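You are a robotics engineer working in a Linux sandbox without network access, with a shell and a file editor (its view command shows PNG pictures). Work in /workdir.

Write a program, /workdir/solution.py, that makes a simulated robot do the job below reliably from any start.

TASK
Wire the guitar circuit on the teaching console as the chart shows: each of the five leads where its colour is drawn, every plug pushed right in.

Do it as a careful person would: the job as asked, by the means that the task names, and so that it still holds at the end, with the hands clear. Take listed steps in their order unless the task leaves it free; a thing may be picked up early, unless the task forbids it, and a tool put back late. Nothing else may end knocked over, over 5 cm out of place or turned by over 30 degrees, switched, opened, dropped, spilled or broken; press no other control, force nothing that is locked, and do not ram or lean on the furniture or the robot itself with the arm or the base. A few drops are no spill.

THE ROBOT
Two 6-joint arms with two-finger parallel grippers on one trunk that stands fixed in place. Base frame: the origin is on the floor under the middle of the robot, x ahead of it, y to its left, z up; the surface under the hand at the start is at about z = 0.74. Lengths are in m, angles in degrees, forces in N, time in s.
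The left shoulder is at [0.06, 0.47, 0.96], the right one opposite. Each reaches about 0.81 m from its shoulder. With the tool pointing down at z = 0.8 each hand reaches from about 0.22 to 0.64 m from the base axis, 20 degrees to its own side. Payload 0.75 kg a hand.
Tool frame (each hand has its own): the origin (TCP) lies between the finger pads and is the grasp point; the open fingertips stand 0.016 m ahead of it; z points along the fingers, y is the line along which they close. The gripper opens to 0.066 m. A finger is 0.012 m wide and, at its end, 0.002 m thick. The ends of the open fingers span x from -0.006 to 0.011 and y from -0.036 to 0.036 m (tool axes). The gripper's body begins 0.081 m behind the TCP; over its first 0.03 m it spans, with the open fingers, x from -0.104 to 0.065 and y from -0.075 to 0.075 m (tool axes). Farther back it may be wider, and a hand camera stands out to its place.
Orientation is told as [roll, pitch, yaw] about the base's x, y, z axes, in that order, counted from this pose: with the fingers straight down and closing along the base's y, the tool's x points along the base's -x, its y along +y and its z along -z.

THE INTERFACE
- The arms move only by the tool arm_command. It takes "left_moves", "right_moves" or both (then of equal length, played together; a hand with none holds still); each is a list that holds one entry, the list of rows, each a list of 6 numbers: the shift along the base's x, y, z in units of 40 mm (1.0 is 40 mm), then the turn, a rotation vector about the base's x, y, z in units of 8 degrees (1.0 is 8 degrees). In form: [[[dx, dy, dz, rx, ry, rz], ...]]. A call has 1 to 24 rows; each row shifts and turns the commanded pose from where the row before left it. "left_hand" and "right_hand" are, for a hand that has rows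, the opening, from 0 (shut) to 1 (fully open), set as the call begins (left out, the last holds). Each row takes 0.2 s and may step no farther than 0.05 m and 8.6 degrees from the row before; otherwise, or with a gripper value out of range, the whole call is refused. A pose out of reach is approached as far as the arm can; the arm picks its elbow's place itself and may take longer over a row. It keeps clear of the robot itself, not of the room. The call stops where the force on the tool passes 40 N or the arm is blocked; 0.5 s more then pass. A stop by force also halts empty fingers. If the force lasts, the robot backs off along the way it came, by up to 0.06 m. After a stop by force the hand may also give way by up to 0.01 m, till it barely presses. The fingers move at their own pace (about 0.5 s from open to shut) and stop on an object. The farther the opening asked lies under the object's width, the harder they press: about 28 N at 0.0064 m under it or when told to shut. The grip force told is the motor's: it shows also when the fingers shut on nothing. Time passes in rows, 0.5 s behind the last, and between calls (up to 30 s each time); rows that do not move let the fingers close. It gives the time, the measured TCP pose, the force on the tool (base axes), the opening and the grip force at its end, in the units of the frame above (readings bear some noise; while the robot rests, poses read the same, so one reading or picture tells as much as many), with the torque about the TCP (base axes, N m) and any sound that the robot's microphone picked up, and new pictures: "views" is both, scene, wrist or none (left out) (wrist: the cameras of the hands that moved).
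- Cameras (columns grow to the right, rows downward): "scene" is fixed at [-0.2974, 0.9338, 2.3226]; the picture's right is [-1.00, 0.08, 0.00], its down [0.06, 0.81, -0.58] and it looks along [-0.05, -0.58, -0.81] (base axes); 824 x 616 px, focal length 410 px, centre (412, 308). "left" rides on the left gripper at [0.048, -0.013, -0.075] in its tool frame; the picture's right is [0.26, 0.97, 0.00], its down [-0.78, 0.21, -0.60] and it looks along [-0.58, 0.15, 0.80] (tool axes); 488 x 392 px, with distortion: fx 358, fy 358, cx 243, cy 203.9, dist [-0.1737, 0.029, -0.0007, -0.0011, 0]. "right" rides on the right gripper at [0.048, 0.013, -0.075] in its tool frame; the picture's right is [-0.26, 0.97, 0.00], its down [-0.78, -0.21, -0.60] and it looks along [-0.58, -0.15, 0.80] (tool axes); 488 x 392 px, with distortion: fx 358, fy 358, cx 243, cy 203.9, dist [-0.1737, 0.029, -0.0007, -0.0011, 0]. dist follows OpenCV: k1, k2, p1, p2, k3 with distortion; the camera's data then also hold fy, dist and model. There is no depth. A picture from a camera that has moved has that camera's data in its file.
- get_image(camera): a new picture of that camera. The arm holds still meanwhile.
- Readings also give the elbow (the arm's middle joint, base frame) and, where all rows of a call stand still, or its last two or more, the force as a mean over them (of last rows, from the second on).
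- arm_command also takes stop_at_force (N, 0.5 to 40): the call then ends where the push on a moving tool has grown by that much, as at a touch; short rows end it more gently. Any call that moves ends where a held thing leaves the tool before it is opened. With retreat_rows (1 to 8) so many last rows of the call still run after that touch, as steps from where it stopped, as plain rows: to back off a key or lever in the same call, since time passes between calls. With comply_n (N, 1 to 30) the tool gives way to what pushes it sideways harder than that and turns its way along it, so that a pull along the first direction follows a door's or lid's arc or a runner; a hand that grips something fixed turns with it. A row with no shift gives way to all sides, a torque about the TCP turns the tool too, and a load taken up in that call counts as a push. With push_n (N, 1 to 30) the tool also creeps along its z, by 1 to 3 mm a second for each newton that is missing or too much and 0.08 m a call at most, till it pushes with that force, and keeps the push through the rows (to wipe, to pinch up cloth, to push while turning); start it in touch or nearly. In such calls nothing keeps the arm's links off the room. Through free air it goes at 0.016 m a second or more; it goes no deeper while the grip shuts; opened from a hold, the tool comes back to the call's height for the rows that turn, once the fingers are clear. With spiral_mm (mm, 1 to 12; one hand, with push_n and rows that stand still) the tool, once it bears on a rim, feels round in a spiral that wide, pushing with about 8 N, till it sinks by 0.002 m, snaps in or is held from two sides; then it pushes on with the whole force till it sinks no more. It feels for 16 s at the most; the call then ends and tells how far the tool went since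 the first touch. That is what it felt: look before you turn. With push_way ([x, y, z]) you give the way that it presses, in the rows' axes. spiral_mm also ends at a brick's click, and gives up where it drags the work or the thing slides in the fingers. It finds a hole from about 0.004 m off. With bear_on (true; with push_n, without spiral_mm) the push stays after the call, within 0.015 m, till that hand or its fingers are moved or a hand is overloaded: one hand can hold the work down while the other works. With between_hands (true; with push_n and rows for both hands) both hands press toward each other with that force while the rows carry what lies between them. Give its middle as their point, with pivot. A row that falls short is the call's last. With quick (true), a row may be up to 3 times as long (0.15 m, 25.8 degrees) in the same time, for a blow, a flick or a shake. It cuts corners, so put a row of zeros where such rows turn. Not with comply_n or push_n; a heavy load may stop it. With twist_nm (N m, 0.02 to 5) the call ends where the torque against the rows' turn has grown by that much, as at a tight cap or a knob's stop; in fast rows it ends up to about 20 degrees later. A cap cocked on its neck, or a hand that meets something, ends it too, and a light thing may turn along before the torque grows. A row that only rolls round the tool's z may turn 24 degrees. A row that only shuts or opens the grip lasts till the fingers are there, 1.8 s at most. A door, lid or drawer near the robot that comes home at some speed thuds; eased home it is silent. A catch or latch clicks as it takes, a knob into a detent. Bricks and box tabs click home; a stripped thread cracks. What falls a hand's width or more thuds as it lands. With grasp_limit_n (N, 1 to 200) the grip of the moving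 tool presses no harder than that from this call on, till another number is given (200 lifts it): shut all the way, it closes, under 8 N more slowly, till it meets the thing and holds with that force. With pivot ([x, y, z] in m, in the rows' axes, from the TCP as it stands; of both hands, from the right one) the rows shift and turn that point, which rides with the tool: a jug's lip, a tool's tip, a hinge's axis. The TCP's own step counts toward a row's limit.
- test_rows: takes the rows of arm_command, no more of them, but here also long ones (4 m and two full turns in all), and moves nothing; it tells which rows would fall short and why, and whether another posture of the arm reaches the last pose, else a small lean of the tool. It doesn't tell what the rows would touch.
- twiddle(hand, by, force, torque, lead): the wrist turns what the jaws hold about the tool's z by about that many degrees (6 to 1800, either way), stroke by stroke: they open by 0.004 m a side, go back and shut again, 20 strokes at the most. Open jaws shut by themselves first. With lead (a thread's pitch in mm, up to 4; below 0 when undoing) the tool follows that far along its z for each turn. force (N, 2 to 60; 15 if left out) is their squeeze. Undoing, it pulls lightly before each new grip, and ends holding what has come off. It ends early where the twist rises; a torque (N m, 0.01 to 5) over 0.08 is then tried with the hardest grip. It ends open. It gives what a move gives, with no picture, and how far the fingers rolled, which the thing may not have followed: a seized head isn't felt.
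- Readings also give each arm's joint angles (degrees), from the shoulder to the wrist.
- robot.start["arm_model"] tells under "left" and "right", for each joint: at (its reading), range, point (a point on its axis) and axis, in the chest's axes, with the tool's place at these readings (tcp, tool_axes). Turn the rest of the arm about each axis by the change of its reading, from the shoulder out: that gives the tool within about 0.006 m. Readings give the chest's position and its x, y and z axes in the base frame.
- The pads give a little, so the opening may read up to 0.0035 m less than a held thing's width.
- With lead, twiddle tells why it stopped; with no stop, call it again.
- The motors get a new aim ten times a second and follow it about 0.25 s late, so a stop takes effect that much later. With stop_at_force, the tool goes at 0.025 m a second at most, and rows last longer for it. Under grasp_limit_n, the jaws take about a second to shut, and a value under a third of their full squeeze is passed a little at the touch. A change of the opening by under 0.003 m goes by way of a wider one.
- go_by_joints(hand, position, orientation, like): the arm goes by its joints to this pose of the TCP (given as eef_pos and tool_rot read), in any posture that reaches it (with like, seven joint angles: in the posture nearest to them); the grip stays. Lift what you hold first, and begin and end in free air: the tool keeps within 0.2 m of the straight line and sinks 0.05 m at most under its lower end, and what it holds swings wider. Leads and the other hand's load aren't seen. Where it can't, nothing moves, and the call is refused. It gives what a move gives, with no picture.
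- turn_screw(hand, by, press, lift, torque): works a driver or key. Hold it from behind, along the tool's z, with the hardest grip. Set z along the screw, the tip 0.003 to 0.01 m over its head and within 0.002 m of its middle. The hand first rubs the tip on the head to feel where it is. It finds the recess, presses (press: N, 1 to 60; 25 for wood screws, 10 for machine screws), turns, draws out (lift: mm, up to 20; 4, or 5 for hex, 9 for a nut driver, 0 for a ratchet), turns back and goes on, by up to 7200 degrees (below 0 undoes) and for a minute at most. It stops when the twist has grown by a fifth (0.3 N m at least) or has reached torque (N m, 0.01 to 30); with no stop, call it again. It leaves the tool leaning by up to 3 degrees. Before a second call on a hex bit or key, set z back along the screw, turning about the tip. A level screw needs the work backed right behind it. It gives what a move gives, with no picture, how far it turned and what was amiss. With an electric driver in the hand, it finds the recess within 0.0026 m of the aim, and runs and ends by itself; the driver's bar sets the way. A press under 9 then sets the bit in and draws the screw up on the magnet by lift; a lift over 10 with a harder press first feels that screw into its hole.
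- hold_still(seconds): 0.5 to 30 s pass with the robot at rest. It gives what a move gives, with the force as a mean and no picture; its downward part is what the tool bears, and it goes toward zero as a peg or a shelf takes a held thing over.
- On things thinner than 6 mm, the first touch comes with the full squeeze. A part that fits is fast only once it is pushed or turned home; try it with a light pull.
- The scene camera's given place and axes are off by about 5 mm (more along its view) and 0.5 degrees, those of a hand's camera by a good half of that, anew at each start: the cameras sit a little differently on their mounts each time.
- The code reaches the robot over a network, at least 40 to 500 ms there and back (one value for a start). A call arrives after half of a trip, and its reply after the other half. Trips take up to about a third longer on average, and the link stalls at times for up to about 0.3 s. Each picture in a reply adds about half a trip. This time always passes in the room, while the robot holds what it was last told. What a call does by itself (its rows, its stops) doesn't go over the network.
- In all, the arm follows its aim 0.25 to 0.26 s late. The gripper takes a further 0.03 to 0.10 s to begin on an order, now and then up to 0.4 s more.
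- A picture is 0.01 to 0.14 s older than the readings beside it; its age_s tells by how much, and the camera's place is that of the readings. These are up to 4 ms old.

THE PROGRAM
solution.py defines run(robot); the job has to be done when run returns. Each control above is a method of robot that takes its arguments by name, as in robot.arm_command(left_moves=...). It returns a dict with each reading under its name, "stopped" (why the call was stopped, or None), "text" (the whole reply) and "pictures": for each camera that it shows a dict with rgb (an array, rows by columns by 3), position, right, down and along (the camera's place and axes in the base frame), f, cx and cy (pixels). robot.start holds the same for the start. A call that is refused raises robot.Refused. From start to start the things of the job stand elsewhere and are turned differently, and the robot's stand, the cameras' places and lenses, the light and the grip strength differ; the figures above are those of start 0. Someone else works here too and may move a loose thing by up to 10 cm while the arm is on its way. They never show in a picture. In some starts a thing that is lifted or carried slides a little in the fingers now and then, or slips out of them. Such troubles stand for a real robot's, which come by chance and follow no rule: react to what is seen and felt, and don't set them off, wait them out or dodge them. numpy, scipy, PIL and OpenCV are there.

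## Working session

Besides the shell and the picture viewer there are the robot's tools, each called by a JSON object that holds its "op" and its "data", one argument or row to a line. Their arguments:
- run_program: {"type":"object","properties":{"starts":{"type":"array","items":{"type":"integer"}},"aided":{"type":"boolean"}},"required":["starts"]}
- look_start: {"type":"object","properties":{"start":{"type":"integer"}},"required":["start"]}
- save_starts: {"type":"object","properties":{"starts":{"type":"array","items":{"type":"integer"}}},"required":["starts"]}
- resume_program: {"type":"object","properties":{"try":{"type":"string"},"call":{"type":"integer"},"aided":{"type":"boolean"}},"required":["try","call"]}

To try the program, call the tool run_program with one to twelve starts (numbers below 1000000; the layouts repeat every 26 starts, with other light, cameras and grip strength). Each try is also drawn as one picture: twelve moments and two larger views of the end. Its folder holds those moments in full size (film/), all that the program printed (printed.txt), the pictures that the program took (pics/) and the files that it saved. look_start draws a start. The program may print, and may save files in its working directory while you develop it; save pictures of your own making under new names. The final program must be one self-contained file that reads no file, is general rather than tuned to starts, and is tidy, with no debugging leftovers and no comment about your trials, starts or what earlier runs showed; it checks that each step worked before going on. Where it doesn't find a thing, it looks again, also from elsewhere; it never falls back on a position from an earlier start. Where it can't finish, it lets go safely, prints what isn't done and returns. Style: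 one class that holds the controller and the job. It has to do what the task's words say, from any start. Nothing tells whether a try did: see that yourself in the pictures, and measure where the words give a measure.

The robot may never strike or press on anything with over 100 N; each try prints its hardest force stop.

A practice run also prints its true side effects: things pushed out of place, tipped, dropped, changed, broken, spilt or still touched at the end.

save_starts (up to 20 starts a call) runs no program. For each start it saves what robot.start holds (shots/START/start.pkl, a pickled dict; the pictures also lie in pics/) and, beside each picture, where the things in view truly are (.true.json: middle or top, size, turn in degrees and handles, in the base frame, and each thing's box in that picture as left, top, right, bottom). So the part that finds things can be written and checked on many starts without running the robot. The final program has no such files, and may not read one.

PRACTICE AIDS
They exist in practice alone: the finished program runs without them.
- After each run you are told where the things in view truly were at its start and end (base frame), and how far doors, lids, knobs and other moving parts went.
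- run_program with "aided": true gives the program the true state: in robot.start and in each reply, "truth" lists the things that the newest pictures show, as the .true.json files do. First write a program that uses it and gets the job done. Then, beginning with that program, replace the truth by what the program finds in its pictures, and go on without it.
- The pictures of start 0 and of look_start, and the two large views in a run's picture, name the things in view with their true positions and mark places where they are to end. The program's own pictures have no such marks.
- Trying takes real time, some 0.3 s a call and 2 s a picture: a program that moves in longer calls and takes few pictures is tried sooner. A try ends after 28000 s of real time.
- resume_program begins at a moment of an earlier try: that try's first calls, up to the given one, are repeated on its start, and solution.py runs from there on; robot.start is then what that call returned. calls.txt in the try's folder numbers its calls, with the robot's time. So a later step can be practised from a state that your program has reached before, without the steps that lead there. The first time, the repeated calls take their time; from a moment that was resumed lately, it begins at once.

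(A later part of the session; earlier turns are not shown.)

```bash
cd /workdir; cat src/b_console.py src/d_chart.py
```

```text
# ---------------------------------------------------------------- the console

FACE_STEP = 0.0005
FACE_POINTS = grid(0, np.arange(620, -621, -1) * FACE_STEP,
                   np.arange(140, -9, -1) * FACE_STEP).swapaxes(0, 1)


def arc(u, v, radius_u, radius_v, start=0, end=360):
    angles = np.linspace(start, end, 24) * DEG
    return list(zip(u + radius_u * np.cos(angles), v + radius_v * np.sin(angles)))


def label_strokes(label):
    """A label's pen strokes, in millimetres to the right of and above its socket."""
    low, high = 12.0, 23.0

    def stem(u):
        return [(u, low - 2), (u, high + 2)]

    def letter_n(u):
        return [stem(u), [(u + 0.4, high - 0.3), (u + 6.9, low + 0.3)], stem(u + 7.3)]

    letter_u = [(-2.75, high + 2), *arc(0.9, 16.15, 3.65, 3.35, 180, 360), (4.55, high + 2)]
    return {"OUT": [arc(-11.15, 17.5, 4.4, 4.7), letter_u,
                    [(7.95, 22.15), (15.45, 22.15)], [(11.65, 22.15), (11.65, low - 2)]],
            "IN": [stem(-6.05), *letter_n(-1.65)],
            "N": letter_n(-4.1),
            "B": [stem(-3.9), [(-3.9, 22.15), *arc(0.7, 19.95, 2.4, 2.2, 90, -90), (-3.9, 17.75)],
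                  [(-3.9, 17.55), *arc(0.9, 15.2, 2.8, 2.35, 90, -90), (-3.9, 12.85)]]}[label]


@lru_cache
def face_drawing():
    """The light marks of the socket face, sampled at FACE_POINTS."""
    fine = 5
    image = np.zeros(np.multiply(FACE_POINTS.shape[:2], fine), np.uint8)
    scale = fine * MM / FACE_STEP

    def place(socket, points):
        corner = (FACE_POINTS[0, 0] - SOCKETS[socket])[1:] / MM
        return (corner + np.multiply(points, [1, -1])) * scale + (fine - 1) / 2

    def draw(socket, points, width, shade):
        line = (place(socket, points) * 16).round().astype(np.int32)
        cv2.polylines(image, [line], False, shade, round(width * scale), cv2.LINE_8, 4)

    for socket, label in enumerate(LABELS):
        for stroke in label_strokes(label):
            draw(socket, stroke, 2.0, 255)
    top, bottom = place(0, [(0, 23.15), (0, 11.85)])[:, 1].round().astype(int)
    image[:top] = image[bottom + 1:] = 0
    for first, last in FRAMES:
        left, right = -20.7, 20.9 + (last - first) * SOCKET_PITCH / MM
        corners = [(right, 21.6), (left, 21.6), (left, -21.8), (right, -21.8)]
        outline = sum((arc(*corner, 5, 5, 90 * i, 90 * i + 90) for i, corner in enumerate(corners)), [])
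        draw(first, outline + outline[:1], 0.7, 255)
    for socket in range(len(SOCKETS)):
        for radius, shade in ((7.25, 215), (3.85, 0)):
            centre = (place(socket, (0, 0)) * 16).round().astype(int)
            cv2.circle(image, tuple(centre), round(radius * scale * 16), shade, -1, cv2.LINE_8, 4)
    return cv2.resize(image, FACE_POINTS.shape[1::-1], interpolation=cv2.INTER_AREA) / np.float32(255)


def face_picture(view, hidden):
    """The face's light marks seen square on and where they are in sight; None if too few are."""
    in_sight = (~hidden).astype(np.float32)
    columns = np.flatnonzero(sample(in_sight, project(view, FACE_POINTS[10::20, ::10])).max(0) > 0.5)
    if len(columns) < 2:
        return None
    span = slice(max(10 * columns[0] - 40, 0), 10 * columns[-1] + 40)
    points = FACE_POINTS[:, span]
    pixels = project(view, points)
    grey = sample(view.rgb.min(-1).astype(np.float32), pixels)
    marks = cv2.morphologyEx(blur(grey, 0.6), cv2.MORPH_TOPHAT, np.ones((23, 23), np.uint8))
    inside = (np.abs(points[..., 1]) < 0.285) & (np.abs(points[..., 2] - SOCKET_Z) < 0.029)
    seen = (sample(in_sight, pixels) > 0.99) & inside
    if (face_drawing()[:, span] * seen).sum() * (FACE_STEP / MM) ** 2 < 60:
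        return None
    return Record(marks=marks, seen=seen, points=points, span=span)


def match_sockets(face, view, reach):
    """The sockets found within reach of where the view expects them, with their pixels."""
    margin = round(reach / FACE_STEP)
    marks = np.pad(blur(face.marks * face.seen, 1.5), margin + 40)
    seen = np.pad(face.seen, margin + 40)
    drawing = blur(face_drawing(), 2.0)
    matches = []
    for socket in SOCKETS:
        col, row = ((FACE_POINTS[0, 0] - socket)[1:] / FACE_STEP).round().astype(int)
        if not face.span.start <= col < face.span.start + face.seen.shape[1]:
            continue
        patch = drawing[row - 52:row + 22, col - 38:col + 39]
        top, left = row - 12, col - face.span.start + 2
        window = np.s_[top:top + 74 + 2 * margin, left:left + 77 + 2 * margin]
        _, score, _, (right, down) = cv2.minMaxLoc(cv2.matchTemplate(marks[window], patch, cv2.TM_CCOEFF_NORMED))
        if score > 0.62 and np.average(seen[window][down:down + 74, right:right + 77], weights=patch) > 0.6:
            shift = np.array([0, right - margin, down - margin]) * FACE_STEP
            matches.append((socket, project(view, socket - shift)))
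    return matches


def match_whole(face, view, reach):
    """A point of the face with its pixel, from shifting all that is in sight over the drawing."""
    margin = round(reach / FACE_STEP)
    drawing, seen = np.pad(blur(face_drawing(), 2.0)[:, face.span], margin), face.seen.astype(np.float32)
    marks = blur(face.marks, 1.5) * seen
    overlap = cv2.matchTemplate(drawing, marks, cv2.TM_CCORR)
    right, down = cv2.minMaxLoc(overlap / np.sqrt(cv2.matchTemplate(drawing ** 2, seen, cv2.TM_CCORR) + 20))[3]
    middle = np.average(face.points[face.seen], axis=0, weights=marks[face.seen] ** 2 + 1)
    return [(middle - np.array([0, right - margin, down - margin]) * FACE_STEP, project(view, middle))]


def fit_points(view, points, pixels, pivot, spread, noise=1.0):
    """The twist of the camera, held in by its spread, that puts the points on their pixels."""
    twist = np.zeros(6)
    for scale in (100, 30, 10, 5, 3, 3):
        here, slopes = pixel_jacobian(moved(view, twist, pivot), points, pivot + twist[3:])
        errors = pixels - here
        weights = np.repeat(1 / (1 + (length(errors) / scale / noise) ** 2), 2) / noise ** 2
        rows, prior = -slopes.reshape(-1, 6), np.linalg.inv(spread)
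        twist += np.linalg.solve(rows.T * weights @ rows + prior,
                                 rows.T * weights @ errors.ravel() - prior @ twist)
    return twist


def face_likeness(face):
    """Correlation of a face picture with the drawing."""
    pair = np.cov(blur(face.marks, 1.5)[face.seen], blur(face_drawing()[:, face.span], 2.0)[face.seen])
    return pair[0, 1] / np.sqrt(pair[0, 0] * pair[1, 1] + 1e-9)


def face_equations(view, face, pivot, sigma):
    """Normal equations for the camera twist that lays the picture's marks on the drawing's."""
    seen = face.seen.astype(np.float32)
    middle = face.points[face.seen].mean(0)
    pixel_size = MM / length(project(view, middle + np.eye(3)[1:] * MM) - project(view, middle))
    softness = np.hypot(0.9 * pixel_size / FACE_STEP, 0.6)
    drawing = cv2.GaussianBlur(face_drawing()[:, face.span], (0, 0), softness[0], sigmaY=softness[1])
    drawing, marks = blur(drawing, sigma), blur(face.marks, sigma)
    trust = np.clip(4 * blur(seen, 1.5 * sigma) - 3, 0, 1) * seen

    # Shadows dim the marks, so their brightness is fitted place by place.
    def mean(image):
        return cv2.boxFilter(image * trust, -1, (41, 41)) / (cv2.boxFilter(trust, -1, (41, 41)) + 1e-3)

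    marks, plain = marks - mean(marks), drawing - mean(drawing)
    overall = max((marks * plain * trust).sum() / ((plain * plain * trust).sum() + 1e-6), 5)
    gain = (mean(marks * plain) + 0.002 * overall) / (mean(plain * plain) + 0.002)
    errors = marks / np.clip(gain, 0.5 * overall, 1.6 * overall) - plain
    weights = trust / (1 + blur(errors * errors, 3) / 0.09 ** 2) ** 2
    down, right = np.gradient(drawing, FACE_STEP)
    used = (weights > 0.02) & (np.hypot(down, right) > 8)
    points, sight = face.points[used], face.points[used] - view.pos
    slopes = -np.c_[np.zeros(used.sum()), right[used], down[used]]
    slopes[:, 0] = -(slopes * sight).sum(1) / sight[:, 0]
    rows = np.c_[np.cross(points - pivot, slopes), slopes]
    weights = weights[used] / (0.25 ** 2 * (sigma ** 2 + softness.prod()) * 4)
    return rows.T * weights @ rows, rows.T * weights @ errors[used]


def align_face(view, hidden, pivot, spread):
    """Twist of the camera that fits the socket face, and its new spread; None if none fits."""
    face, prior = face_picture(view, hidden), np.linalg.inv(spread)
    if face is None:
        return None
    distance = length(SOCKETS - view.pos).min()
    doubt = np.sqrt(np.trace(spread[:3, :3])) * distance + np.sqrt(np.trace(spread[3:, 3:]))
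    reach = np.clip(2 * doubt, 0.008, 0.022)
    points, pixels = map(np.array, zip(*match_sockets(face, view, reach) or match_whole(face, view, reach)))
    twist = fit_points(view, points, pixels, pivot, spread, noise=1.5)
    for sigma in (4, 3, 2, 1.5, 1.5, 1, 1, 1):
        trial = moved(view, twist, pivot)
        face = face_picture(trial, hidden)
        if face is None:
            return None
        information, pull = face_equations(trial, face, pivot + twist[3:], sigma)
        twist += np.linalg.solve(information + prior, pull - prior @ twist)
    likeness = face_likeness(face)
    if likeness < 0.7 or twist @ prior @ twist > 150:
        return None
    return Record(twist=twist, spread=np.linalg.inv(information + prior), likeness=likeness)


def ring_row(view, hidden):
    """Pixels of the longest row of socket rings and their steps along it; the view is in base axes."""
    step, best = 0.0007, ([], [])
    heights = np.arange(0.12, -0.06, -step) + BENCH_Z
    for ahead in (0.48, 0.55, 0.63):
        points = grid(ahead, np.arange(0.45, -0.45, -step) + view.pos[1], heights).swapaxes(0, 1)
        pixels = project(view, points)
        grey = sample(view.rgb.min(-1).astype(np.float32), pixels)
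        radius = np.hypot(*np.mgrid[-15:16, -15:16]) * step / MM
        ring = blur((np.abs(radius - 5.5) < 1.7).astype(np.float32), 1.2)
        scores = np.pad(cv2.matchTemplate(grey, ring, cv2.TM_CCOEFF_NORMED), 15)
        scores *= (sample((~hidden).astype(np.float32), pixels) > 0.9) & (blur(grey, 4) > 15)
        peaks = (scores > 0.8) & (scores == ndimage.maximum_filter(scores, 21))
        spots, quality = points[peaks], scores[peaks]
        for first, second in product(spots, spots):
            pitch = second - first
            if not (0.04 < -pitch[1] < 0.075 and abs(pitch[2]) < 0.012):
                continue
            steps = (spots - first) @ pitch / (pitch @ pitch)
            aside = length(spots - first - steps[:, None] * pitch)
            fits = (aside < 0.003) & (np.abs(steps - steps.round()) < 0.2) & (np.abs(steps) < 5)
            if quality[fits].sum() > sum(best[0]):
                best = quality[fits], (pixels[peaks][fits], steps[fits].round().astype(int))
    return best[1] if len(best[0]) >= 2 else None


def find_console(view, hidden, expected=None):
    """The same view in the console's frame, from a view in base axes; None if that is unclear.

    Expected is about where the camera is in the console's frame, if that is known.
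    """
    row = ring_row(view, hidden)
    if row is None:
        return None
    pixels, steps = row
    steps = steps - steps.min()
    if steps.max() >= len(SOCKETS):
        return None
    origin = on_level(view, pixels, BENCH_Z + SOCKET_Z).mean(0) - SOCKETS[steps].mean(0)
    guess = moved(view, np.r_[0, 0, 0, -origin], view.pos)
    spread = np.diag([4 * DEG, 4 * DEG, 20 * DEG, 0.1, 0.1, 0.012]) ** 2
    guess = moved(guess, fit_points(guess, SOCKETS[steps], pixels, guess.pos, spread), guess.pos)
    spread = np.diag([2 * DEG] * 3 + [0.008] * 3) ** 2
    ranked = []
    for first in range(len(SOCKETS) - steps.max()):
        trial = moved(guess, np.r_[0, 0, 0, SOCKETS[first] - SOCKETS[0]], guess.pos)
        if expected is not None and abs(trial.pos - expected)[1] > 0.09:
            continue
        fit = align_face(trial, hidden, trial.pos, spread)
        if fit:
            trial = moved(trial, fit.twist, trial.pos)
            ranked.append((fit.likeness - 0.5 * dark_beyond_ends(trial, hidden), trial))
    ranked.sort(key=lambda entry: -entry[0])
    if not ranked or ranked[0][0] < 0.72 or (len(ranked) > 1 and ranked[0][0] - ranked[1][0] < 0.06):
        return None
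    return ranked[0][1]


def dark_beyond_ends(view, hidden):
    """How far the places of the wooden end caps fail to look like wood, from 0 to 1."""
    worst = 0.0
    for side in (1, -1):
        pixels = project(view, grid(0, side * np.linspace(0.297, 0.300, 3), np.linspace(0.015, 0.05, 8)))
        seen = sample((~hidden).astype(np.float32), pixels) > 0.9
        red, _, blue = sample(view.rgb.astype(np.float32), pixels)[seen].T
        if seen.sum() > 8:
            worst = max(worst, np.mean(red < 1.4 * blue))
    return worst



# ---------------------------------------------------------------- the chart

def straightened(view):
    """The picture free of lens distortion, and the pixels of it that show the room."""
    rows, cols = np.mgrid[-40:view.rgb.shape[0] + 40, -60:view.rgb.shape[1] + 60]
    ways = np.dstack([(np.dstack([cols, rows]) - view.centre) / view.focal, np.ones(rows.shape)])
    pixels = project(view, view.pos + ways @ view.rot.T)
    return (sample(view.rgb.astype(np.float32), pixels),
            sample((~view.hidden).astype(np.float32), pixels) > 0.99)


def chart_strips(view, rgb, in_sight):
    """Corners of the long dark strips in a picture, clockwise from the top left as the room stands."""
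    logs = log_colours(blur(rgb, 0.7))
    paper = blur(cv2.dilate(blur(logs[..., 2], 3), np.ones((61, 61), np.uint8)), 5)
    lit = in_sight & (logs[..., 2] > paper - 0.2)
    tint = length(logs[..., :2] - np.median(logs[lit, :2], axis=0))
    dark = ((logs[..., 2] < paper - 0.5) & (tint < 0.5) & in_sight).astype(np.uint8)
    dark = cv2.morphologyEx(dark, cv2.MORPH_OPEN, disc(1))
    for gap in (3, 4, 2):
        solid = cv2.morphologyEx(dark, cv2.MORPH_CLOSE, disc(gap))
        holes, _ = ndimage.label(solid == 0)
        solid[np.bincount(holes.ravel())[holes] < 250] = 1
        for size in (4, 6):
            thick = cv2.morphologyEx(solid, cv2.MORPH_OPEN, disc(size))
            for outline in cv2.findContours(thick, cv2.RETR_EXTERNAL, cv2.CHAIN_APPROX_NONE)[0]:
                sides = sorted(cv2.minAreaRect(outline)[1])
                if sides[1] > 130 and 3 * sides[0] < sides[1] < 9 * sides[0]:
                    corners = cv2.approxPolyN(cv2.convexHull(outline).astype(np.float32), 4).reshape(4, 2)
                    left, up = ((corners - corners.mean(0)) @ view.rot[1:, :2].T).T
                    yield corners[np.argsort(-np.arctan2(up, -left))]


def read_chart(view):
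    """For each socket the colour that the chart draws to it; None if it cannot be read."""
    rgb, in_sight = straightened(view)
    cell = 30
    flat = np.float32([[0, 0], [10, 0], [10, 2], [0, 2]]) * cell
    for corners in chart_strips(view, rgb, in_sight):
        warp = cv2.getPerspectiveTransform(corners, flat)
        drawn = cv2.warpPerspective(rgb, warp, (10 * cell, 3 * cell))
        # Each drawn lead leaves the strip's lower edge straight under its socket.
        band = np.median(log_colours(drawn[2 * cell + 3:2 * cell + 10]), axis=0)
        band -= np.median(band, axis=0)
        colours = [line_colour(band[i * cell + 4:(i + 1) * cell - 4]) for i in range(10)]
        if all(colours.count(colour) == 2 for colour in TINTS):
            return dict(enumerate(colours))
    return None


def line_colour(profile):
    """The colour of the line that crosses a stretch of paper, given as log colours against it."""
    tint = profile[length(profile[:, :2]).argmax(), :2]
    if length(tint) < 0.17:
        return "white" if profile[:, 2].min() < -0.06 else None
    return max(TINTS.keys() - {"white"},
               key=lambda colour: unit(np.subtract(TINTS[colour], TINTS["white"])) @ tint)
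```

```bash
cd /workdir; cat src/c_plugs.py
```

```text
# ---------------------------------------------------------------- the plugs

# Each lead's tint: the logarithms of red over green and blue over green, less those of the bench.
TINTS = {"red": (1.0, 0.12), "yellow": (0.09, -1.0), "blue": (-0.55, 0.8), "green": (-0.77, -0.37),
         "white": (-0.08, 0.2)}


def section(x, half_width, corner):
    """Points round a rounded square across a plug; the measures are in millimetres."""
    angles = (np.linspace(0, 90, 5) + np.arange(0, 360, 90)[:, None]).ravel() * DEG
    centres = np.repeat([[1, 1], [-1, 1], [-1, -1], [1, -1]], 5, axis=0) * (half_width - corner)
    return np.c_[np.full(20, x), centres + corner * np.c_[np.cos(angles), np.sin(angles)]] * MM


# A plug's convex parts from tail to tip.
CABLE, SLEEVE, BARREL, PIN = range(4)
PLUG_PARTS = [np.vstack([section(*measures) for measures in part]) for part in (
    [(-33, 3.0, 3.0), (-24, 2.4, 2.4)],
    [(-24, 3.0, 3.0), (-14, 4.3, 4.3)],
    [(-14, 6.0, 2.3), (-13.5, 6.5, 2.8), (13.5, 6.5, 2.8), (14, 6.0, 2.3)],
    [(14, 3.2, 3.2), (41.9, 3.2, 3.2), (43.4, 2.2, 2.2), (44, 0.4, 0.4)])]
# Places along a plug where its cable shows the lead's colour, and where its pin does not.
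ENDS = np.array([[-28, -32, -36], [28, 32, 36]]) * MM
# The degrees by which a barrel may be spun off its flats.
SPINS = (0, -22, 22, 45)


def ramp(values, start, end):
    return np.clip((values - start) / (end - start), 0, 1).astype(np.float32)


def log_colours(rgb):
    """Red over green, blue over green and brightness, as logarithms."""
    red, green, blue = np.moveaxis(np.log(rgb + np.float32(6)), -1, 0)
    return np.stack([red - green, blue - green, (red + green + blue) / 3], -1)


def colour_maps(view):
    """How much each pixel looks like each lead, or black, judged against the bench."""
    rgb = blur(view.rgb.astype(np.float32), 0.7)
    pixels = np.stack(np.meshgrid(np.arange(4, rgb.shape[1], 8), np.arange(4, rgb.shape[0], 8)), -1)
    x, y, _ = np.moveaxis(on_level(view, pixels, 0), -1, 0)
    on_bench = (x < -0.005) & (x > -0.42) & (y > -0.28) & (y < 0.45) & ~view.hidden[4::8, 4::8]
    bench = np.median(rgb[4::8, 4::8][on_bench if on_bench.sum() > 30 else ~view.hidden[4::8, 4::8]], axis=0)
    logs = log_colours(rgb) - log_colours(bench)
    maps = {"rgb": rgb, "black": ramp(rgb.max(-1) / bench.max(), 0.7, 0.22)}
    for colour, tint in TINTS.items():
        tint = np.float32(tint)
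        share = logs[..., :2] @ tint / (tint @ tint)
        aside = length(logs[..., :2] - share[..., None] * tint)
        if colour == "white":
            maps[colour] = (ramp(share, 0.25, 0.75) * ramp(share, 2.4, 1.8) * ramp(aside, 0.16, 0.09)
                            * ramp(logs[..., 2], -0.7, -0.15))
        else:
            low, high = (0.55, 0.8) if colour == "blue" else (0.2, 0.7)
            maps[colour] = (ramp(share, low, high) * ramp(aside - 0.25 * share * length(tint), 0.2, 0.08)
                            * ramp(logs[..., 2], -2.0, -1.6))
            maps["black"] *= 1 - maps[colour]
    # Where blue blends into the bench it looks white.
    maps["white"] *= ramp(cv2.dilate(maps["blue"], disc(3)), 0.4, 0.1)
    for colour in TINTS:
        maps["besides", colour] = np.max([maps[other] for other in TINTS if other != colour], axis=0)
    return maps


def plug_hulls(view, plug):
    """For each part of a plug: the points outside the console that outline it, and their pixels."""
    hulls, rot = [], plug.rot @ turn(plug.spin * EX)
    for part in PLUG_PARTS:
        points = plug.pos + part @ rot.T
        points[:, 0] = np.minimum(points[:, 0], 0.001)
        pixels = project(view, points).astype(np.float32)
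        order = cv2.convexHull(pixels, returnPoints=False)[:, 0]
        hulls.append((points[order], pixels[order]))
    return hulls


def plug_mask(view, plugs, margin, parts=slice(None)):
    """Pixels that the plugs, or some parts of them, cover, widened by a margin."""
    mask = np.zeros(view.rgb.shape[:2], np.uint8)
    for plug in plugs:
        if (plug.pos - view.pos) @ view.rot[:, 2] > 0.04:
            for _, pixels in plug_hulls(view, plug)[parts]:
                cv2.fillConvexPoly(mask, pixels.round().astype(np.int32), 1)
    return cv2.dilate(mask, disc(margin)) > 0


def plug_outline(view, plug):
    """The visible outline of sleeve, barrel and pin: points, outward normals and part numbers."""
    hulls = plug_hulls(view, plug)
    from_behind = (plug.pos - view.pos) @ plug.rot[:, 0] > 0
    points, normals, parts = [], [], []
    for part, count in ((SLEEVE, 28), (BARREL, 56), (PIN, 36)):
        corners, pixels = (np.vstack([each, each[:1]]) for each in hulls[part])
        sides = np.diff(pixels, axis=0)
        way = np.r_[0, np.cumsum(length(sides))]
        stations = (np.arange(count) + 0.5) * way[-1] / count
        side = np.searchsorted(way, stations) - 1
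        share = ((stations - way[side]) / length(sides[side]))[:, None]
        spots = pixels[side] + share * sides[side]
        visible = np.ones(count, bool)
        for other in {part - 1 if from_behind else part + 1, CABLE} & set(range(4)):
            visible &= [cv2.pointPolygonTest(hulls[other][1], tuple(spot), True) < -0.7 for spot in spots]
        points.append((corners[side] + share * (corners[side + 1] - corners[side]))[visible])
        normals.append((unit(sides[side])[:, ::-1] * [1, -1])[visible])
        parts += [part] * visible.sum()
    return np.vstack(points), np.vstack(normals), np.array(parts)


def outline_contrast(view, plug, shifts=np.zeros((1, 2))):
    """How well barrel and sleeve stand out along the outline, for each shift of it in pixels."""
    points, normals, parts = plug_outline(view, plug)
    pixels = project(view, points) + shifts[:, None]
    step = normals * max(1.5, 0.0015 * view.focal[0] / length(plug.pos - view.pos))
    in_sight = sample((~view.hidden).astype(np.float32), pixels - step)
    bare = 1 - sample(view.maps["besides", plug.colour], pixels - step)
    scores = []
    for part, image in ((BARREL, view.maps[plug.colour]), (SLEEVE, view.maps["black"])):
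        own = parts == part
        contrast = (sample(image, pixels - step) - sample(image, pixels + step, outside=1)) * in_sight * bare
        scores.append(contrast[:, own].sum(1) / np.maximum(bare[:, own].sum(1), max(0.65 * own.sum(), 6)))
    return scores


def likeness(view, plug, shifts=np.zeros((1, 2))):
    barrel, sleeve = outline_contrast(view, plug, shifts)
    return barrel + 0.7 * sleeve


def search_plug(view, trials, reach):
    """The trial plug that fits best when shifted by up to reach, with that shift in pixels."""
    reach = reach * view.focal[0] / length(trials[0].pos - view.pos)
    shifts = np.array(list(product(np.linspace(-reach, reach, 15), repeat=2)))
    scores = np.array([likeness(view, trial, shifts) for trial in trials])
    best, shift = np.unravel_index(scores.argmax(), scores.shape)
    return trials[best], shifts[shift]


def plug_edges(view, plug, reach):
    """For a plug's outline: how it moves with the plug, how far off the edges lie, and how surely."""
    points, normals, parts = plug_outline(view, plug)
    pixels, slopes = pixel_jacobian(view, points, plug.pos)
    reach = max(reach * view.focal[0] / length(plug.pos - view.pos), 2)
    offsets, trust = np.zeros((2, len(points)))
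    for part, name, least in ((BARREL, plug.colour, 0.1), (SLEEVE, "black", 0.1), (PIN, "rgb", 14)):
        own = parts == part
        if own.any():
            offsets[own], strength = nearest_edges(view.maps[name], pixels[own], normals[own], reach,
                                                   falling=part != PIN)
            trust[own] = ramp(strength, 0.5 * least, 1.5 * least)
    trust *= sample((~view.hidden).astype(np.float32), pixels + normals * offsets[:, None]) > 0.99
    return np.einsum("ni,nij->nj", normals, slopes), offsets, trust, np.full(len(points), reach)


def fit_plug(views, guess, spread):
    """The plug moved onto its edges in the pictures; spread tells how it may turn and shift."""
    twist, prior = np.zeros(6), np.linalg.inv(spread)
    for reach in np.array([2.5, 2, 1.5, 1, 0.7, 0.7]) * MM:
        edges = [plug_edges(view, moved(guess, twist, guess.pos), reach) for view in views]
        (rows, offsets, trust, reaches), step = map(np.concatenate, zip(*edges)), np.zeros(6)
        for _ in range(4):
            weights = trust / (1 + ((offsets - rows @ step) * 3 / reaches) ** 2) / 1.2 ** 2
            step = np.linalg.solve(rows.T * weights @ rows + prior, rows.T * weights @ offsets - prior @ twist)
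        twist += step
    plug = moved(guess, twist, guess.pos)
    plug.barrel, plug.sleeve = np.max([outline_contrast(view, plug) for view in views], axis=0)[:, 0]
    ends = project(views[0], plug.pos + ENDS[..., None] * plug.rot[:, 0])
    cable, pin = sample(views[0].maps[plug.colour], ends).mean(1)
    plug.score = plug.barrel + plug.sleeve + 0.5 * (cable - pin)
    return plug


def own_spread(rot, degrees, millimetres):
    """Spread of a twist whose sizes are given about and along a thing's own axes."""
    axes = np.kron(np.eye(2), rot)
    return axes @ np.diag(np.r_[np.multiply(degrees, DEG), np.multiply(millimetres, MM)] ** 2) @ axes.T


def lying_plug(colour, x, y, heading):
    return Record(colour=colour, pos=np.array([x, y, PLUG_RADIUS]), rot=turn(heading * EZ), spin=0.0)


def heading_of(plug):
    return np.arctan2(plug.rot[1, 0], plug.rot[0, 0])


def socketed_plug(colour, socket, roll=0.0, short=0.0):
    return Record(colour=colour, pos=SOCKETS[socket] - (BARREL_HALF + short) * EX, rot=turn(roll * EX), spin=0.0)


def sticking_out(plug):
    return -BARREL_HALF - plug.pos[0]


def tip_of(plug):
    return plug.pos + TIP_X * plug.rot[:, 0]


def points_along(plug, start=TAIL_X, end=TIP_X):
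    return plug.pos + np.outer(np.linspace(start, end, 12), plug.rot[:, 0])


def variants(plug, pitches=(0,), swings=(0,), spins=(None,)):
    """The plug pitched, swung and with its barrel spun by any of these degrees."""
    return [changed(plug, rot=plug.rot @ turn(np.array([0, pitch, swing]) * DEG),
                    spin=plug.spin if spin is None else spin * DEG)
            for pitch, swing, spin in product(pitches, swings, spins)]


def loose_plugs(view, colours):
    """The plugs of these colours that lie on the bench."""
    points = grid(np.arange(-0.44, 0, 0.0015), np.arange(-0.55, 0.55, 0.0015), PLUG_RADIUS)
    pixels = project(view, points)
    usable = (sample((~view.hidden).astype(np.float32), pixels) * (points[..., 0] < -0.004)
              * (length(points - view.pos) < min(0.62, 4.5 * view.pos[2])))
    found = []
    for colour in colours:
        tinted = sample(view.maps[colour], pixels)
        filled = blur(cv2.blur(tinted * usable.astype(np.float32), (9, 9)) - cv2.blur(tinted, (31, 31)), 2)
        peaks = np.argwhere((filled > 0.24) & (filled == ndimage.maximum_filter(filled, 13)))
        for row, col in sorted(peaks, key=lambda peak: -filled[tuple(peak)])[:12]:
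            trials = variants(lying_plug(colour, *points[row, col, :2], 0), swings=range(0, 360, 20))
            plug, shift = search_plug(view, trials, 0.008)
            place = on_level(view, project(view, plug.pos) + shift, PLUG_RADIUS)[:2]
            for plug in variants(lying_plug(colour, *place, heading_of(plug)), swings=(0, 180)):
                plug = fit_plug([view], plug, own_spread(plug.rot, (3, 1, 15), (4, 4, 0.3)))
                if plug.barrel > 0.42 and plug.sleeve > 0.2:
                    found.append(changed(plug, seen_from=view.pos))
    return distinct(found)


def same_sighting(plug, other):
    return length(plug.pos - other.pos) < (0.017 if other.colour == plug.colour else 0.008)


def distinct(plugs):
    """The plugs, best seen first, less those that are only a second sighting of another."""
    kept = []
    for plug in sorted(plugs, key=lambda plug: -plug.score):
        if not any(same_sighting(plug, other) for other in kept):
            kept.append(plug)
    return kept


def sight_line(plug):
    """Shifts to where a plug that was seen from afar would be if it were propped up on cables."""
    sight = plug.seen_from - plug.pos
    return np.outer((PLUG_RADIUS - plug.pos[2] + np.arange(0, 41, 4) * MM) / sight[2], sight)


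def best_placed(views, trials, shifts):
    """The trial plug, shifted by one of the shifts, that fits all views best."""
    places = trials[0].pos + shifts
    scores = np.array([sum(likeness(view, trial, project(view, places) - project(view, trial.pos))
                           for view in views) - 0.5 * abs(trial.rot[2, 0]) - 0.1 * bool(trial.spin)
                       for trial in trials])
    scores -= 6 * np.abs(places[:, 2] - PLUG_RADIUS) + 3 * length(shifts)
    best, place = np.unravel_index(scores.argmax(), scores.shape)
    return changed(trials[best], pos=places[place])


def closely_seen(views, guess):
    """A loose plug found again in close views from both sides, whichever way it points; else None."""
    far, near = np.linspace(-24, 24, 25) * MM, np.linspace(-4, 4, 9) * MM
    for swings in (range(-24, 25, 12), range(36, 325, 12)):
        plug = best_placed(views, variants(settled(guess), swings=swings),
                           (grid(far, far, 0)[:, :, None] + sight_line(guess) + guess.pos - settled(guess).pos).reshape(-1, 3))
        plug = best_placed(views, variants(plug, (-12, 0, 12), (-5, 0, 5), SPINS),
                           grid(near, near, near[2:7:2]).reshape(-1, 3))
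        plug = fit_plug(views, plug, own_spread(plug.rot, (3, 4, 5), (2, 2, 2)))
        if plug.score > 1.2:
            return plug if plug.pos[2] > PLUG_RADIUS + 0.003 else settled(plug)
    return None


def settled(plug):
    """The plug laid flat on the bench."""
    return changed(plug, pos=np.r_[plug.pos[:2], PLUG_RADIUS], rot=turn(heading_of(plug) * EZ))


def refound(view, trials, reach, spread):
    """The best of the trial plugs, found again after it has shifted by up to reach."""
    plug, shift = search_plug(view, trials, reach)
    slopes = pixel_jacobian(view, plug.pos[None], plug.pos)[1][0, :, 3:]
    gain = spread[3:, 3:] @ slopes.T @ np.linalg.inv(slopes @ spread[3:, 3:] @ slopes.T + np.eye(2))
    return fit_plug([view], changed(plug, pos=plug.pos + gain @ shift), spread)


def plug_in_socket(view, colour, socket):
    """The plug of this colour that sticks in a socket, however far; None if there is none."""
    trials = [socketed_plug(colour, socket, roll * DEG, short * MM)
              for roll in (-30, 0, 30) for short in range(0, 25, 2)]
    start = max(trials, key=lambda trial: likeness(view, trial)[0])
    plug = fit_plug([view], start, own_spread(start.rot, (10, 1.5, 1), (3, 0.7, 0.7)))
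    return plug if plug.barrel + 0.2 * plug.sleeve > 0.5 else None


def in_plain_sight(view, plug):
    pixels = project(view, points_along(plug, TAIL_X, BARREL_HALF))
    return sample((~view.hidden).astype(np.float32), pixels).min() > 0.99 and length(plug.pos - view.pos) < 0.55


def cable_finder(views, plug):
    """A function that tells how surely points lie in a lead, this plug itself left out."""
    tail, images = changed(plug, pos=plug.pos - 0.012 * plug.rot[:, 0]), []
    for view in views:
        own = {"white": plug_mask(view, [plug], 3, slice(PIN, None)), plug.colour: plug_mask(view, [plug, tail], 4)}
        leads = np.max([np.where(own.get(colour, False), 0, view.maps[colour]) for colour in TINTS], axis=0)
        images.append(np.maximum(cv2.dilate(leads, disc(3)), view.fingers))
    return lambda points: np.min([sample(image, project(view, points), outside=0.3)
                                  for view, image in zip(views, images)], axis=0)


def cable_from(view, plug):
    """Points along a plug's cable as far as it can be followed, and how far along each is."""
    points = grid(np.arange(-0.4, -0.01, 0.003), np.arange(-0.45, 0.45, 0.003), 0.004)
    tinted = sample(view.maps[plug.colour] * ~view.hidden, project(view, points))
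    thin = cv2.morphologyEx(tinted, cv2.MORPH_TOPHAT, disc(4)) > 0.45
    spots = np.vstack([on_level(view, project(view, points_along(plug)[:1]), 0.004), points[thin][:3000]])
    gaps = length(spots[:, None] - spots)
    ways, before = dijkstra((gaps + 3 * np.maximum(gaps - 0.005, 0)) * (gaps < 0.035), indices=0,
                            return_predecessors=True)
    path = [np.argmax(np.where(np.isfinite(ways), ways, -1))]
    while path[0] != 0:
        path.insert(0, before[path[0]])
    return spots[path], np.r_[0, np.cumsum(gaps[path[:-1], path[1:]])]


def cable_stretches(view, plug, seated):
    """Stretches of a lead's cable near its loose end, each as a plug that points there, with the distance."""
    path, ways = cable_from(view, plug)
    slack = ways[-1] - 0.2 if seated else ways[-1]
    if seated:
        path, ways = path[::-1], ways[-1] - ways[::-1]
    for way in np.arange(0.03, min(0.11, slack), 0.013):
        (x0, x, x1), (y0, y, y1) = (np.interp(way + np.array([0.012, 0, -0.012]), ways, path[:, i]) for i in (0, 1))
        yield changed(lying_plug(plug.colour, x, y, np.arctan2(y1 - y0, x1 - x0)), seen_from=view.pos), way - TAIL_X


def stretch_seen(views, stretch):
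    """A stretch of cable found again in close views from both sides; else None."""
    shifts = (np.linspace(-0.015, 0.015, 21)[:, None, None] * stretch.rot[:, 1] + sight_line(stretch)).reshape(-1, 1, 3)
    trials, images = variants(stretch, swings=range(-30, 31, 10)), [blur(view.maps[stretch.colour], 2) for view in views]
    scores = np.array([np.mean([sample(image, project(view, points_along(trial, -0.012, 0.012) + shifts))
                                for view, image in zip(views, images)], axis=(0, 2)) for trial in trials])
    best, shift = np.unravel_index((scores - 6 * length(shifts[:, 0])).argmax(), scores.shape)
    return changed(trials[best], pos=stretch.pos + shifts[shift, 0]) if scores[best, shift] > 0.5 else None


def snagged(view, plug):
    """How surely another lead is seen lying on a held plug; white counts only as a band right across,
    since the pin itself looks white."""
    axis, surety = np.linspace(-0.005, TIP_X - 0.003, 45)[:, None], 0
    for colour, slope in product(TINTS.keys() - {plug.colour}, (-1, -0.5, 0, 0.5, 1)):
        across = np.linspace(-1, 1, 9) * (0.007 if colour == "white" else 0.001)
        points = plug.pos + (axis + slope * across)[..., None] * plug.rot[:, 0] + across[:, None] * plug.rot[:, 1]
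        surety = max(surety, sample(view.maps[colour], project(view, points)).min(1).max())
    return surety
```

```bash
cd /workdir; cat src/e_plans.py src/m_controller.py
```

```text
# ---------------------------------------------------------------- grasps and their order

def cheapest(choices):
    return min(choices, key=lambda choice: choice.cost)


def tool_axes(heading, lean, roll=0.0):
    """Tool axes with the fingers leaning forward along a heading, rolled about that heading."""
    return turn(heading * EZ) @ turn(roll * EX) @ turn(-lean * EY) @ TOOL_DOWN


def grasp_with(lean, skew=0.0, roll=0.0, along=0.0, kind=TO_PLUG_IN, behind=0.0):
    """A way to hold a plug: the fingers' lean, their turn against it, and their place along it.

    Where a stretch of cable stands in for the plug, behind tells how far it is from that.
    """
    return Record(lean=lean, skew=skew, roll=roll, along=along, aside=0.0, kind=kind, behind=behind,
                  opening=GRASP_OPENING + 0.014 * abs(np.sin(skew)))


def barrel_grasps(lean):
    """Grasps with which a plug can be plugged in, each with its cost."""
    return [(abs(skew) / 20, grasp_with(lean, skew * DEG)) for skew in (0, -15, 15, -30, 30)]


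def shifting_grasps(behind=0.0):
    """Grasps with which a plug can be laid elsewhere, each with its cost."""
    ways = [(lean, skew) for lean in (*LEANS[::2], 0) for skew in (0, -30, 30)] + [(0, 150), (0, 180), (0, 210)]
    holds = [("by the barrel", 0, 0), ("by the sleeve", 0.3, -21), ("by the cable", 0.6, -34), ("by the pin", 0.8, 28)]
    return [(cost + 0.8 * (not lean) + abs(skew) / 100, grasp_with(lean, skew * DEG, 0, along * MM, kind, behind))
            for kind, cost, along in ([("far back", 1 + 3 * behind, 0)] if behind else holds) for lean, skew in ways]


def grasp_pose(plug, grasp, up=0.0):
    """The tool's pose for taking a plug, or the pose so much higher on the way to it."""
    rot, upright = tool_axes(heading_of(plug) + grasp.skew, grasp.lean, grasp.roll), tool_axes(0, grasp.lean)
    height = 0.001 - PLUG_RADIUS - (FINGER[1:4] @ upright[2]).min()
    offset = [-0.0016 - PAD @ upright[0] - up * np.tan(grasp.lean), grasp.aside, height + up]
    middle = plug.pos + grasp.along * plug.rot[:, 0]
    return np.r_[middle[:2], max(middle[2], PLUG_RADIUS)] + rot @ upright.T @ offset, rot


def landing_pose(plug, landing):
    """The pose in which the fingers' ends just clear the part of the plug that is under them."""
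    pos, rot = grasp_pose(plug, landing, OVER_SLEEVE)
    ends = (pos + FINGER[1:3] @ rot.T - plug.pos) @ plug.rot[:, 0]
    return grasp_pose(plug, landing, OVER_BARREL) if np.abs(ends).min() < BARREL_HALF + 0.003 else (pos, rot)


def landings(in_cable, plug, grasp):
    """Places over a plug where the shut fingers might come down, with how badly cables hinder that."""
    def hindrance(landing, ups, sides):
        ends = np.vstack([np.linspace(FINGER[1], FINGER[2], 5) + side * EY for side in sides])
        points = [pos + ends @ rot.T for pos, rot in (grasp_pose(plug, landing, up) for up in ups)]
        return in_cable(np.array(points)).max(0).mean()

    wide = grasp.opening / 2 + 0.001
    for along in {grasp.along, *np.arange(-36, 31, 6) * MM}:
        landing, slide = changed(grasp, along=along), grasp.along - along
        cost = 1.5 * hindrance(landing, (0.002, 0.006, 0.01), (-wide, wide)) + max(6 * slide, -12 * slide)
        cost += hindrance(landing, (0.012, 0.015), np.linspace(-wide, wide, 7))
        for aside in np.array([0, -5, 5, -9, 9, -13, 13]) * MM:
            landing = changed(landing, aside=aside)
            yield cost + 12 * abs(aside) + 3 * hindrance(landing, np.linspace(0.016, 0.04, 7), (-MM, MM)), landing


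def way_out(in_cable, plug):
    """The shift along the bench after which a plug can be lifted without a cable on its pin."""
    axes = settled(plug).rot
    above = points_along(plug, 0.004, TIP_X + 0.006) + np.linspace(0.007, 0.037, 7)[:, None, None] * EZ
    shifts = [axes @ [-back, aside, 0] for back in np.arange(0, 0.08, 0.015) for aside in (0, -0.015, 0.015)]
    return min(shifts, key=lambda shift: in_cable(above + shift).max(0).mean() + length(shift))


def squared(plug):
    """A plug, given in the tool frame, as the flat pads hold it: in the middle and square to them."""
    along = unit(plug.rot[:, 0] * [1, 0, 1])
    across = EY * np.sign(plug.rot[1, 1])
    return changed(plug, pos=plug.pos * [1, 0, 1], rot=np.c_[along, across, np.cross(along, across)])


@lru_cache
def hand_edges(opening):
    """Points along the edges of the fingers and the gripper's body, in the tool frame."""
    fingers = np.vstack([np.minimum(corners * [1, side, 1], [1, opening / 2 + 0.042, 1]) * [1, side, 1]
                         for side, corners in zip((1, -1), finger_outlines(opening))]).reshape(2, -1, 3)
    body = np.array([[-104, -75, -81], [-104, 75, -81], [65, 75, -81], [65, -75, -81]]) * MM
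    return np.vstack([np.linspace(corners, np.roll(corners, -1, 0), 12).reshape(-1, 3)
                      for corners in (*fingers, body)])


def hand_points(opening, pos, rot):
    return pos + hand_edges(opening) @ rot.T


def meets_console(points):
    """Whether any of the points is in the console or among the controls on it."""
    x, y, z = points.T
    top = CONSOLE_TOP + np.where(x > 0.02, 0.025, 0.005)
    return ((x > -0.003) & (np.abs(y) < CONSOLE_HALF + 0.005) & (z < top)).any()


def gap_to_plug(points, plug, tail=TAIL_X):
    """The least distance of the points from a plug's axis."""
    local = (points - plug.pos) @ plug.rot
    local[:, 0] -= np.clip(local[:, 0], tail, TIP_X)
    return length(local).min()


def cable_between(first, second):
    """About where a lead's cable runs, seen from above, given its two plugs."""
    share = np.linspace(0, 1, 80)[:, None]
    weights = np.hstack([(1 - share) ** 3, 3 * share * (1 - share) ** 2, 3 * share ** 2 * (1 - share), share ** 3])
    for handle in np.arange(0.03, 0.35, 0.01):
        curve = weights @ [(plug.pos + (TAIL_X - reach) * plug.rot[:, 0])[:2]
                           for plug, reach in ((first, 0), (first, handle), (second, handle), (second, 0))]
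        if length(np.diff(curve, axis=0)).sum() > CABLE_LENGTH:
            break
    return curve


def covering(ends, plug):
    """How much the cable of the lead with these ends is in the way of grasping a plug, from 0 to 1."""
    if len(ends) < 2:
        return 0.0
    curve = cable_between(*ends)[12 * (plug is ends[0]):80 - 12 * (plug is ends[1])]
    return float(ramp(length(curve - plug.pos[:2]).min(), 0.04, 0.01))


def tangling(plug, partner, socket, other_socket):
    """The harm in taking a lead's first plug to a socket: crossing the other twists the lead, and
    closing in on the other drags that along."""
    side = np.sign(partner.pos[1] - plug.pos[1])
    crossing = side * (SOCKETS[other_socket] - SOCKETS[socket])[1] < 0
    return 2.0 * crossing + 1.5 * float(ramp(side * (SOCKETS[socket] - plug.pos)[1], 0.005, 0.045))


def best_order(loose, seated, efforts):
    """The move to make first so that few cables come to lie over plugs that are still to be taken.

    A move is a loose plug's number and a socket; efforts tells what each costs by itself.
    Plugs far out to the side go early, before other cables can sweep them off the bench.
    """
    @lru_cache(None)
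    def covered(colour, moves):
        sockets = dict(moves)
        ends = [socketed_plug(colour, sockets[i]) if i in sockets else plug
                for i, plug in enumerate(loose) if plug.colour == colour]
        ends += [plug for plug in seated if plug.colour == colour]
        return np.array([covering(ends, plug) for plug in loose])

    @lru_cache(None)
    def rest(done):
        cover = sum(covered(colour, moves) for colour, moves in zip(TINTS, done)).tolist()
        choices = []
        for lead, moves in enumerate(done):
            for move in options[lead]:
                if all(move[0] != number and move[1] != socket for number, socket in moves):
                    after = (*done[:lead], tuple(sorted(moves + (move,))), *done[lead + 1:])
                    cost = efforts[move] + cover[move[0]] + exposed[move[0]] * sum(map(len, done))
                    choices.append((cost + (not moves) * as_first.get(move, 0) + 0.98 * rest(after)[0], move))
        return min(choices, default=(0, None))

    exposed = [0.3 * float(ramp(abs(plug.pos[1]), 0.22, 0.28)) for plug in loose]
    options = [[move for move in efforts if loose[move[0]].colour == colour] for colour in TINTS]
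    as_first = {(number, socket): tangling(loose[number], loose[partner], socket, other)
                for moves in options for (number, socket), (partner, other) in product(moves, moves)
                if number != partner and socket != other}
    return rest(((),) * len(TINTS))[1]


# ---------------------------------------------------------------- the controller and the job

class Failed(Exception):
    """A step did not work; the text says which."""


# A picture that makes no sense ends a step like any other mishap.
TROUBLES = (Failed, ValueError, cv2.error)


def picture_view(picture):
    axes = np.c_[picture["right"], picture["down"], picture["along"]]
    return Record(rgb=picture["rgb"], rot=Rotation.from_matrix(axes).as_matrix(),
                  pos=np.array(picture["position"]), dist=np.array(picture["dist"], float),
                  focal=np.array([picture["f"], picture["fy"]]),
                  centre=np.array([picture["cx"], picture["cy"]]))


def arm_model(start, name):
    model, chest = start["arm_model"][name], np.array(start["chest position"])
    axes = Rotation.from_matrix(np.transpose(start["chest axes"])).as_matrix()
    return Record(axes=unit(np.array(model["axis"])[JOINTS]) @ axes.T,
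                  points=np.array(model["point"])[JOINTS] @ axes.T + chest,
                  q0=np.array(model["at"])[JOINTS] * DEG, limits=np.array(model["range"])[JOINTS] * DEG,
                  pos=axes @ model["tcp"] + chest,
                  rot=axes @ Rotation.from_matrix(np.transpose(model["tool_axes"])).as_matrix())


class Wiring:
    """Moves the arms, keeps track of where they truly are, and wires the console."""

    def __init__(self, robot):
        self.robot = robot
        self.arms = [Record(name=name, side=side, model=arm_model(robot.start, name),
                            offsets=slice(4 + 6 * i, 10 + 6 * i), slack=np.zeros(6), mounts=[],
                            located=False, parked=False, informed=False, plug=None)
                     for i, (name, side) in enumerate(SIDE.items())]
        # The console's place and heading in the base frame, then each arm's joint offsets.
        self.belief = np.r_[0.5, 0, BENCH_Z, np.zeros(13)]
        self.spread = np.diag(np.r_[0.3, 0.3, 0.003, 4 * DEG, JOINT_DOUBT, JOINT_DOUBT] ** 2)
        # The colour that belongs in each socket, the plugs on the bench and those in sockets.
        self.chart, self.loose, self.seated = {}, [], {}
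        # Sockets that need a close look, and those that have had one since a lead was last touched.
        self.doubtful, self.inspected = set(), set()
        # The latest picture of the bench, and the sightings that a close look did not bear out.
        self.bench, self.refuted = None, []
        # For each lead the ways of taking it that were used in vain, and the steps that failed in a row.
        self.tries, self.setbacks = {colour: Counter() for colour in TINTS}, 0
        self.read(robot.start)
        for arm in self.arms:
            arm.aim = arm.q
            arm.camera = relative(picture_view(robot.start["pictures"][arm.name]),
                                  *forward(arm.model, arm.q)[:2])
            self.calibrate(arm)

    # ------------------------------------------------------------ where the hands are

    def read(self, reply):
        self.reply = reply
        for arm in self.arms:
            rot = Rotation.from_euler("xyz", reply[f"{arm.name}_tool_rot"], degrees=True).as_matrix()
            angles = np.array(reply[f"{arm.name}_joint angles"])[JOINTS] * DEG
            arm.q = inverse(arm.model, np.array(reply[f"{arm.name}_eef_pos"]), rot @ TOOL_DOWN, angles)[0]
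            arm.force = np.array(reply[f"{arm.name}_force"])
            arm.width = reply[f"{arm.name}_width"]

    def pose(self, arm):
        """The tool's true position and axes in the console's frame."""
        pos, rot, _ = forward(arm.model, arm.q + self.belief[arm.offsets])
        back = turn(-self.belief[3] * EZ)
        return back @ (pos - self.belief[:3]), back @ rot

    def joints_for(self, arm, pos, rot, near):
        """Joint readings at which the tool truly has a pose, and whether the arm gets there."""
        ahead, offsets = turn(self.belief[3] * EZ), self.belief[arm.offsets]
        q, reached = inverse(arm.model, self.belief[:3] + ahead @ pos, ahead @ rot, near + offsets)
        return q - offsets, reached

    def sensitivity(self, arm):
        """How the tool turns and shifts in the console's frame as the belief changes."""
        back, jacobian = turn(-self.belief[3] * EZ), forward(arm.model, arm.q + self.belief[arm.offsets])[2]
        slopes = np.zeros((6, len(self.belief)))
        slopes[3:, :3] = -back
        slopes[:, 3] = -np.r_[EZ, np.cross(EZ, self.pose(arm)[0])]
        slopes[:, arm.offsets] = np.vstack([back @ jacobian[3:], back @ jacobian[:3]])
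        return slopes

    def calibrate(self, arm):
        """Fit the camera's place on its mount to the open fingers in the newest picture."""
        view = changed(arm.camera, rgb=self.reply["pictures"][arm.name]["rgb"])
        pos, share = fit_mount(view, arm.width)
        if share > 0.5:
            arm.mounts.append(pos)
            arm.camera.pos = np.median(arm.mounts, axis=0)

    def view(self, arm):
        """The hand's newest picture in the console's frame, with what fingers and plugs hide."""
        view = changed(arm.camera, rgb=self.reply["pictures"][arm.name]["rgb"])
        view.fingers = finger_mask(view, arm.width)
        view = placed(view, *self.pose(arm))
        plugs = list(self.seated.values()) + ([self.held(arm)] if arm.plug else [])
        view.hidden = view.fingers | plug_mask(view, plugs, 3)
        view.maps = colour_maps(view)
        return view

    def held(self, arm):
        """The plug in the hand, in the console's frame."""
        return placed(arm.plug, *self.pose(arm))

    def locate(self, arm):
        """Find the console anywhere in the newest picture, and so the hand's place before it."""
        view, known = self.view(arm), any(each.located for each in self.arms)
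        found = find_console(placed(view, self.belief[:3], turn(self.belief[3] * EZ)), view.hidden,
                             view.pos if known else None)
        if found is None:
            return False
        if not known:
            self.belief[:2] += (view.pos - found.pos)[:2]
            view = self.view(arm)
        rot = found.rot @ view.rot.T
        lever = self.pose(arm)[0] - view.pos
        twist = np.r_[turn_between(view.rot, found.rot), found.pos + rot @ lever - view.pos - lever]
        slopes = self.sensitivity(arm)
        noise = np.diag([1.5 * DEG] * 3 + [0.006] * 3) ** 2
        gain = self.spread @ slopes.T @ np.linalg.inv(slopes @ self.spread @ slopes.T + noise)
        self.belief += gain @ twist
        self.spread -= gain @ slopes @ self.spread
        arm.located = True
        return True

    def align(self, arm):
        """Correct the belief by the socket face in the newest picture; tells whether it was seen."""
        view, slopes = self.view(arm), self.sensitivity(arm)
        before = slopes @ self.spread @ slopes.T + PICTURE_NOISE
        fit = align_face(view, view.hidden, self.pose(arm)[0], before)
        if fit:
            gain = self.spread @ slopes.T @ np.linalg.inv(before)
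            self.belief += gain @ fit.twist
            self.spread -= gain @ (before - fit.spread) @ gain.T
        return fit is not None

    # ------------------------------------------------------------ moving

    def send(self, arm, rows, **options):
        try:
            self.read(self.robot.arm_command(**{f"{arm.name}_moves": [rows]}, **options))
        except self.robot.Refused as refusal:
            raise Failed(f"a move of the {arm.name} arm was refused") from refusal
        if self.reply["stopped"] or "out of reach" in self.reply["text"]:
            arm.aim, arm.slack = arm.q, np.zeros(6)
            raise Failed(f"the {arm.name} arm was stopped")

    def command(self, arm, aims, **options):
        """Lead the commanded pose through these joint angles, then let the arm come to rest."""
        rows, (pos, rot, _) = [], forward(arm.model, arm.aim)
        for aim in aims:
            next_pos, next_rot, _ = forward(arm.model, aim)
            row = np.r_[(next_pos - pos) / 0.04, turn_between(rot, next_rot) / (8 * DEG)]
            parts = int(max(length(row[:3]), length(row[3:]))) + 1
            rows += [(row / parts).tolist()] * parts
            pos, rot = next_pos, next_rot
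        rows.append([0.0] * 6)
        before, lead = arm.q, arm.aim - arm.q
        for first in range(0, len(rows), MOST_ROWS):
            last = options if first + MOST_ROWS >= len(rows) else {**options, "views": "none"}
            self.send(arm, rows[first:first + MOST_ROWS], **last)
        arm.aim = aims[-1]
        arm.slack = np.clip(arm.slack + (arm.aim - arm.q - lead) / JOINT_PLAY, -1, 1)
        self.spread[arm.offsets, arm.offsets] += np.diag(JOINT_DRIFT ** 2 * (length(arm.q - before) + 0.02))

    def move(self, arm, pos, rot, opening=None, look=False, pace=0.03):
        """Go straight to a pose, taking up each joint's play; with look, take a picture there."""
        start, start_rot = self.pose(arm)
        swing = turn_between(start_rot, rot)
        steps = int(max(length(pos - start) / pace, length(swing) / (6 * DEG))) + 1
        q, slack, aims, before = arm.q, arm.slack, [], arm.q
        for share in np.arange(1, steps + 1) / steps:
            goal, reached = self.joints_for(arm, start + share * (pos - start), turn(share * swing) @ start_rot, q)
            if not reached:
                raise Failed(f"the {arm.name} arm cannot reach its goal")
            way = np.clip((goal - q) * steps / (0.06 * DEG), -1, 1)
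            q, slack = goal, slack + np.abs(way) * (np.sign(way) - slack)
            aims.append(q + arm.aim - arm.q + (slack - arm.slack) * JOINT_PLAY)
        options = {} if opening is None else {f"{arm.name}_hand": opening / FULL_OPENING}
        self.command(arm, aims, views="wrist" if look else "none", **options)
        arm.slack = np.where(way * (arm.q - before) > 0.15 * DEG, np.sign(way), arm.slack)

    def nudge(self, arm, shift, swing=np.zeros(3), look=False):
        """Shift and turn the commanded pose a little, in the console's axes."""
        ahead = turn(self.belief[3] * EZ)
        pos, rot, _ = forward(arm.model, arm.aim)
        aim, reached = inverse(arm.model, pos + ahead @ shift, turn(ahead @ swing) @ rot, arm.aim)
        if not reached:
            raise Failed(f"the {arm.name} arm cannot reach its goal")
        self.command(arm, [aim], views="wrist" if look else "none")
```

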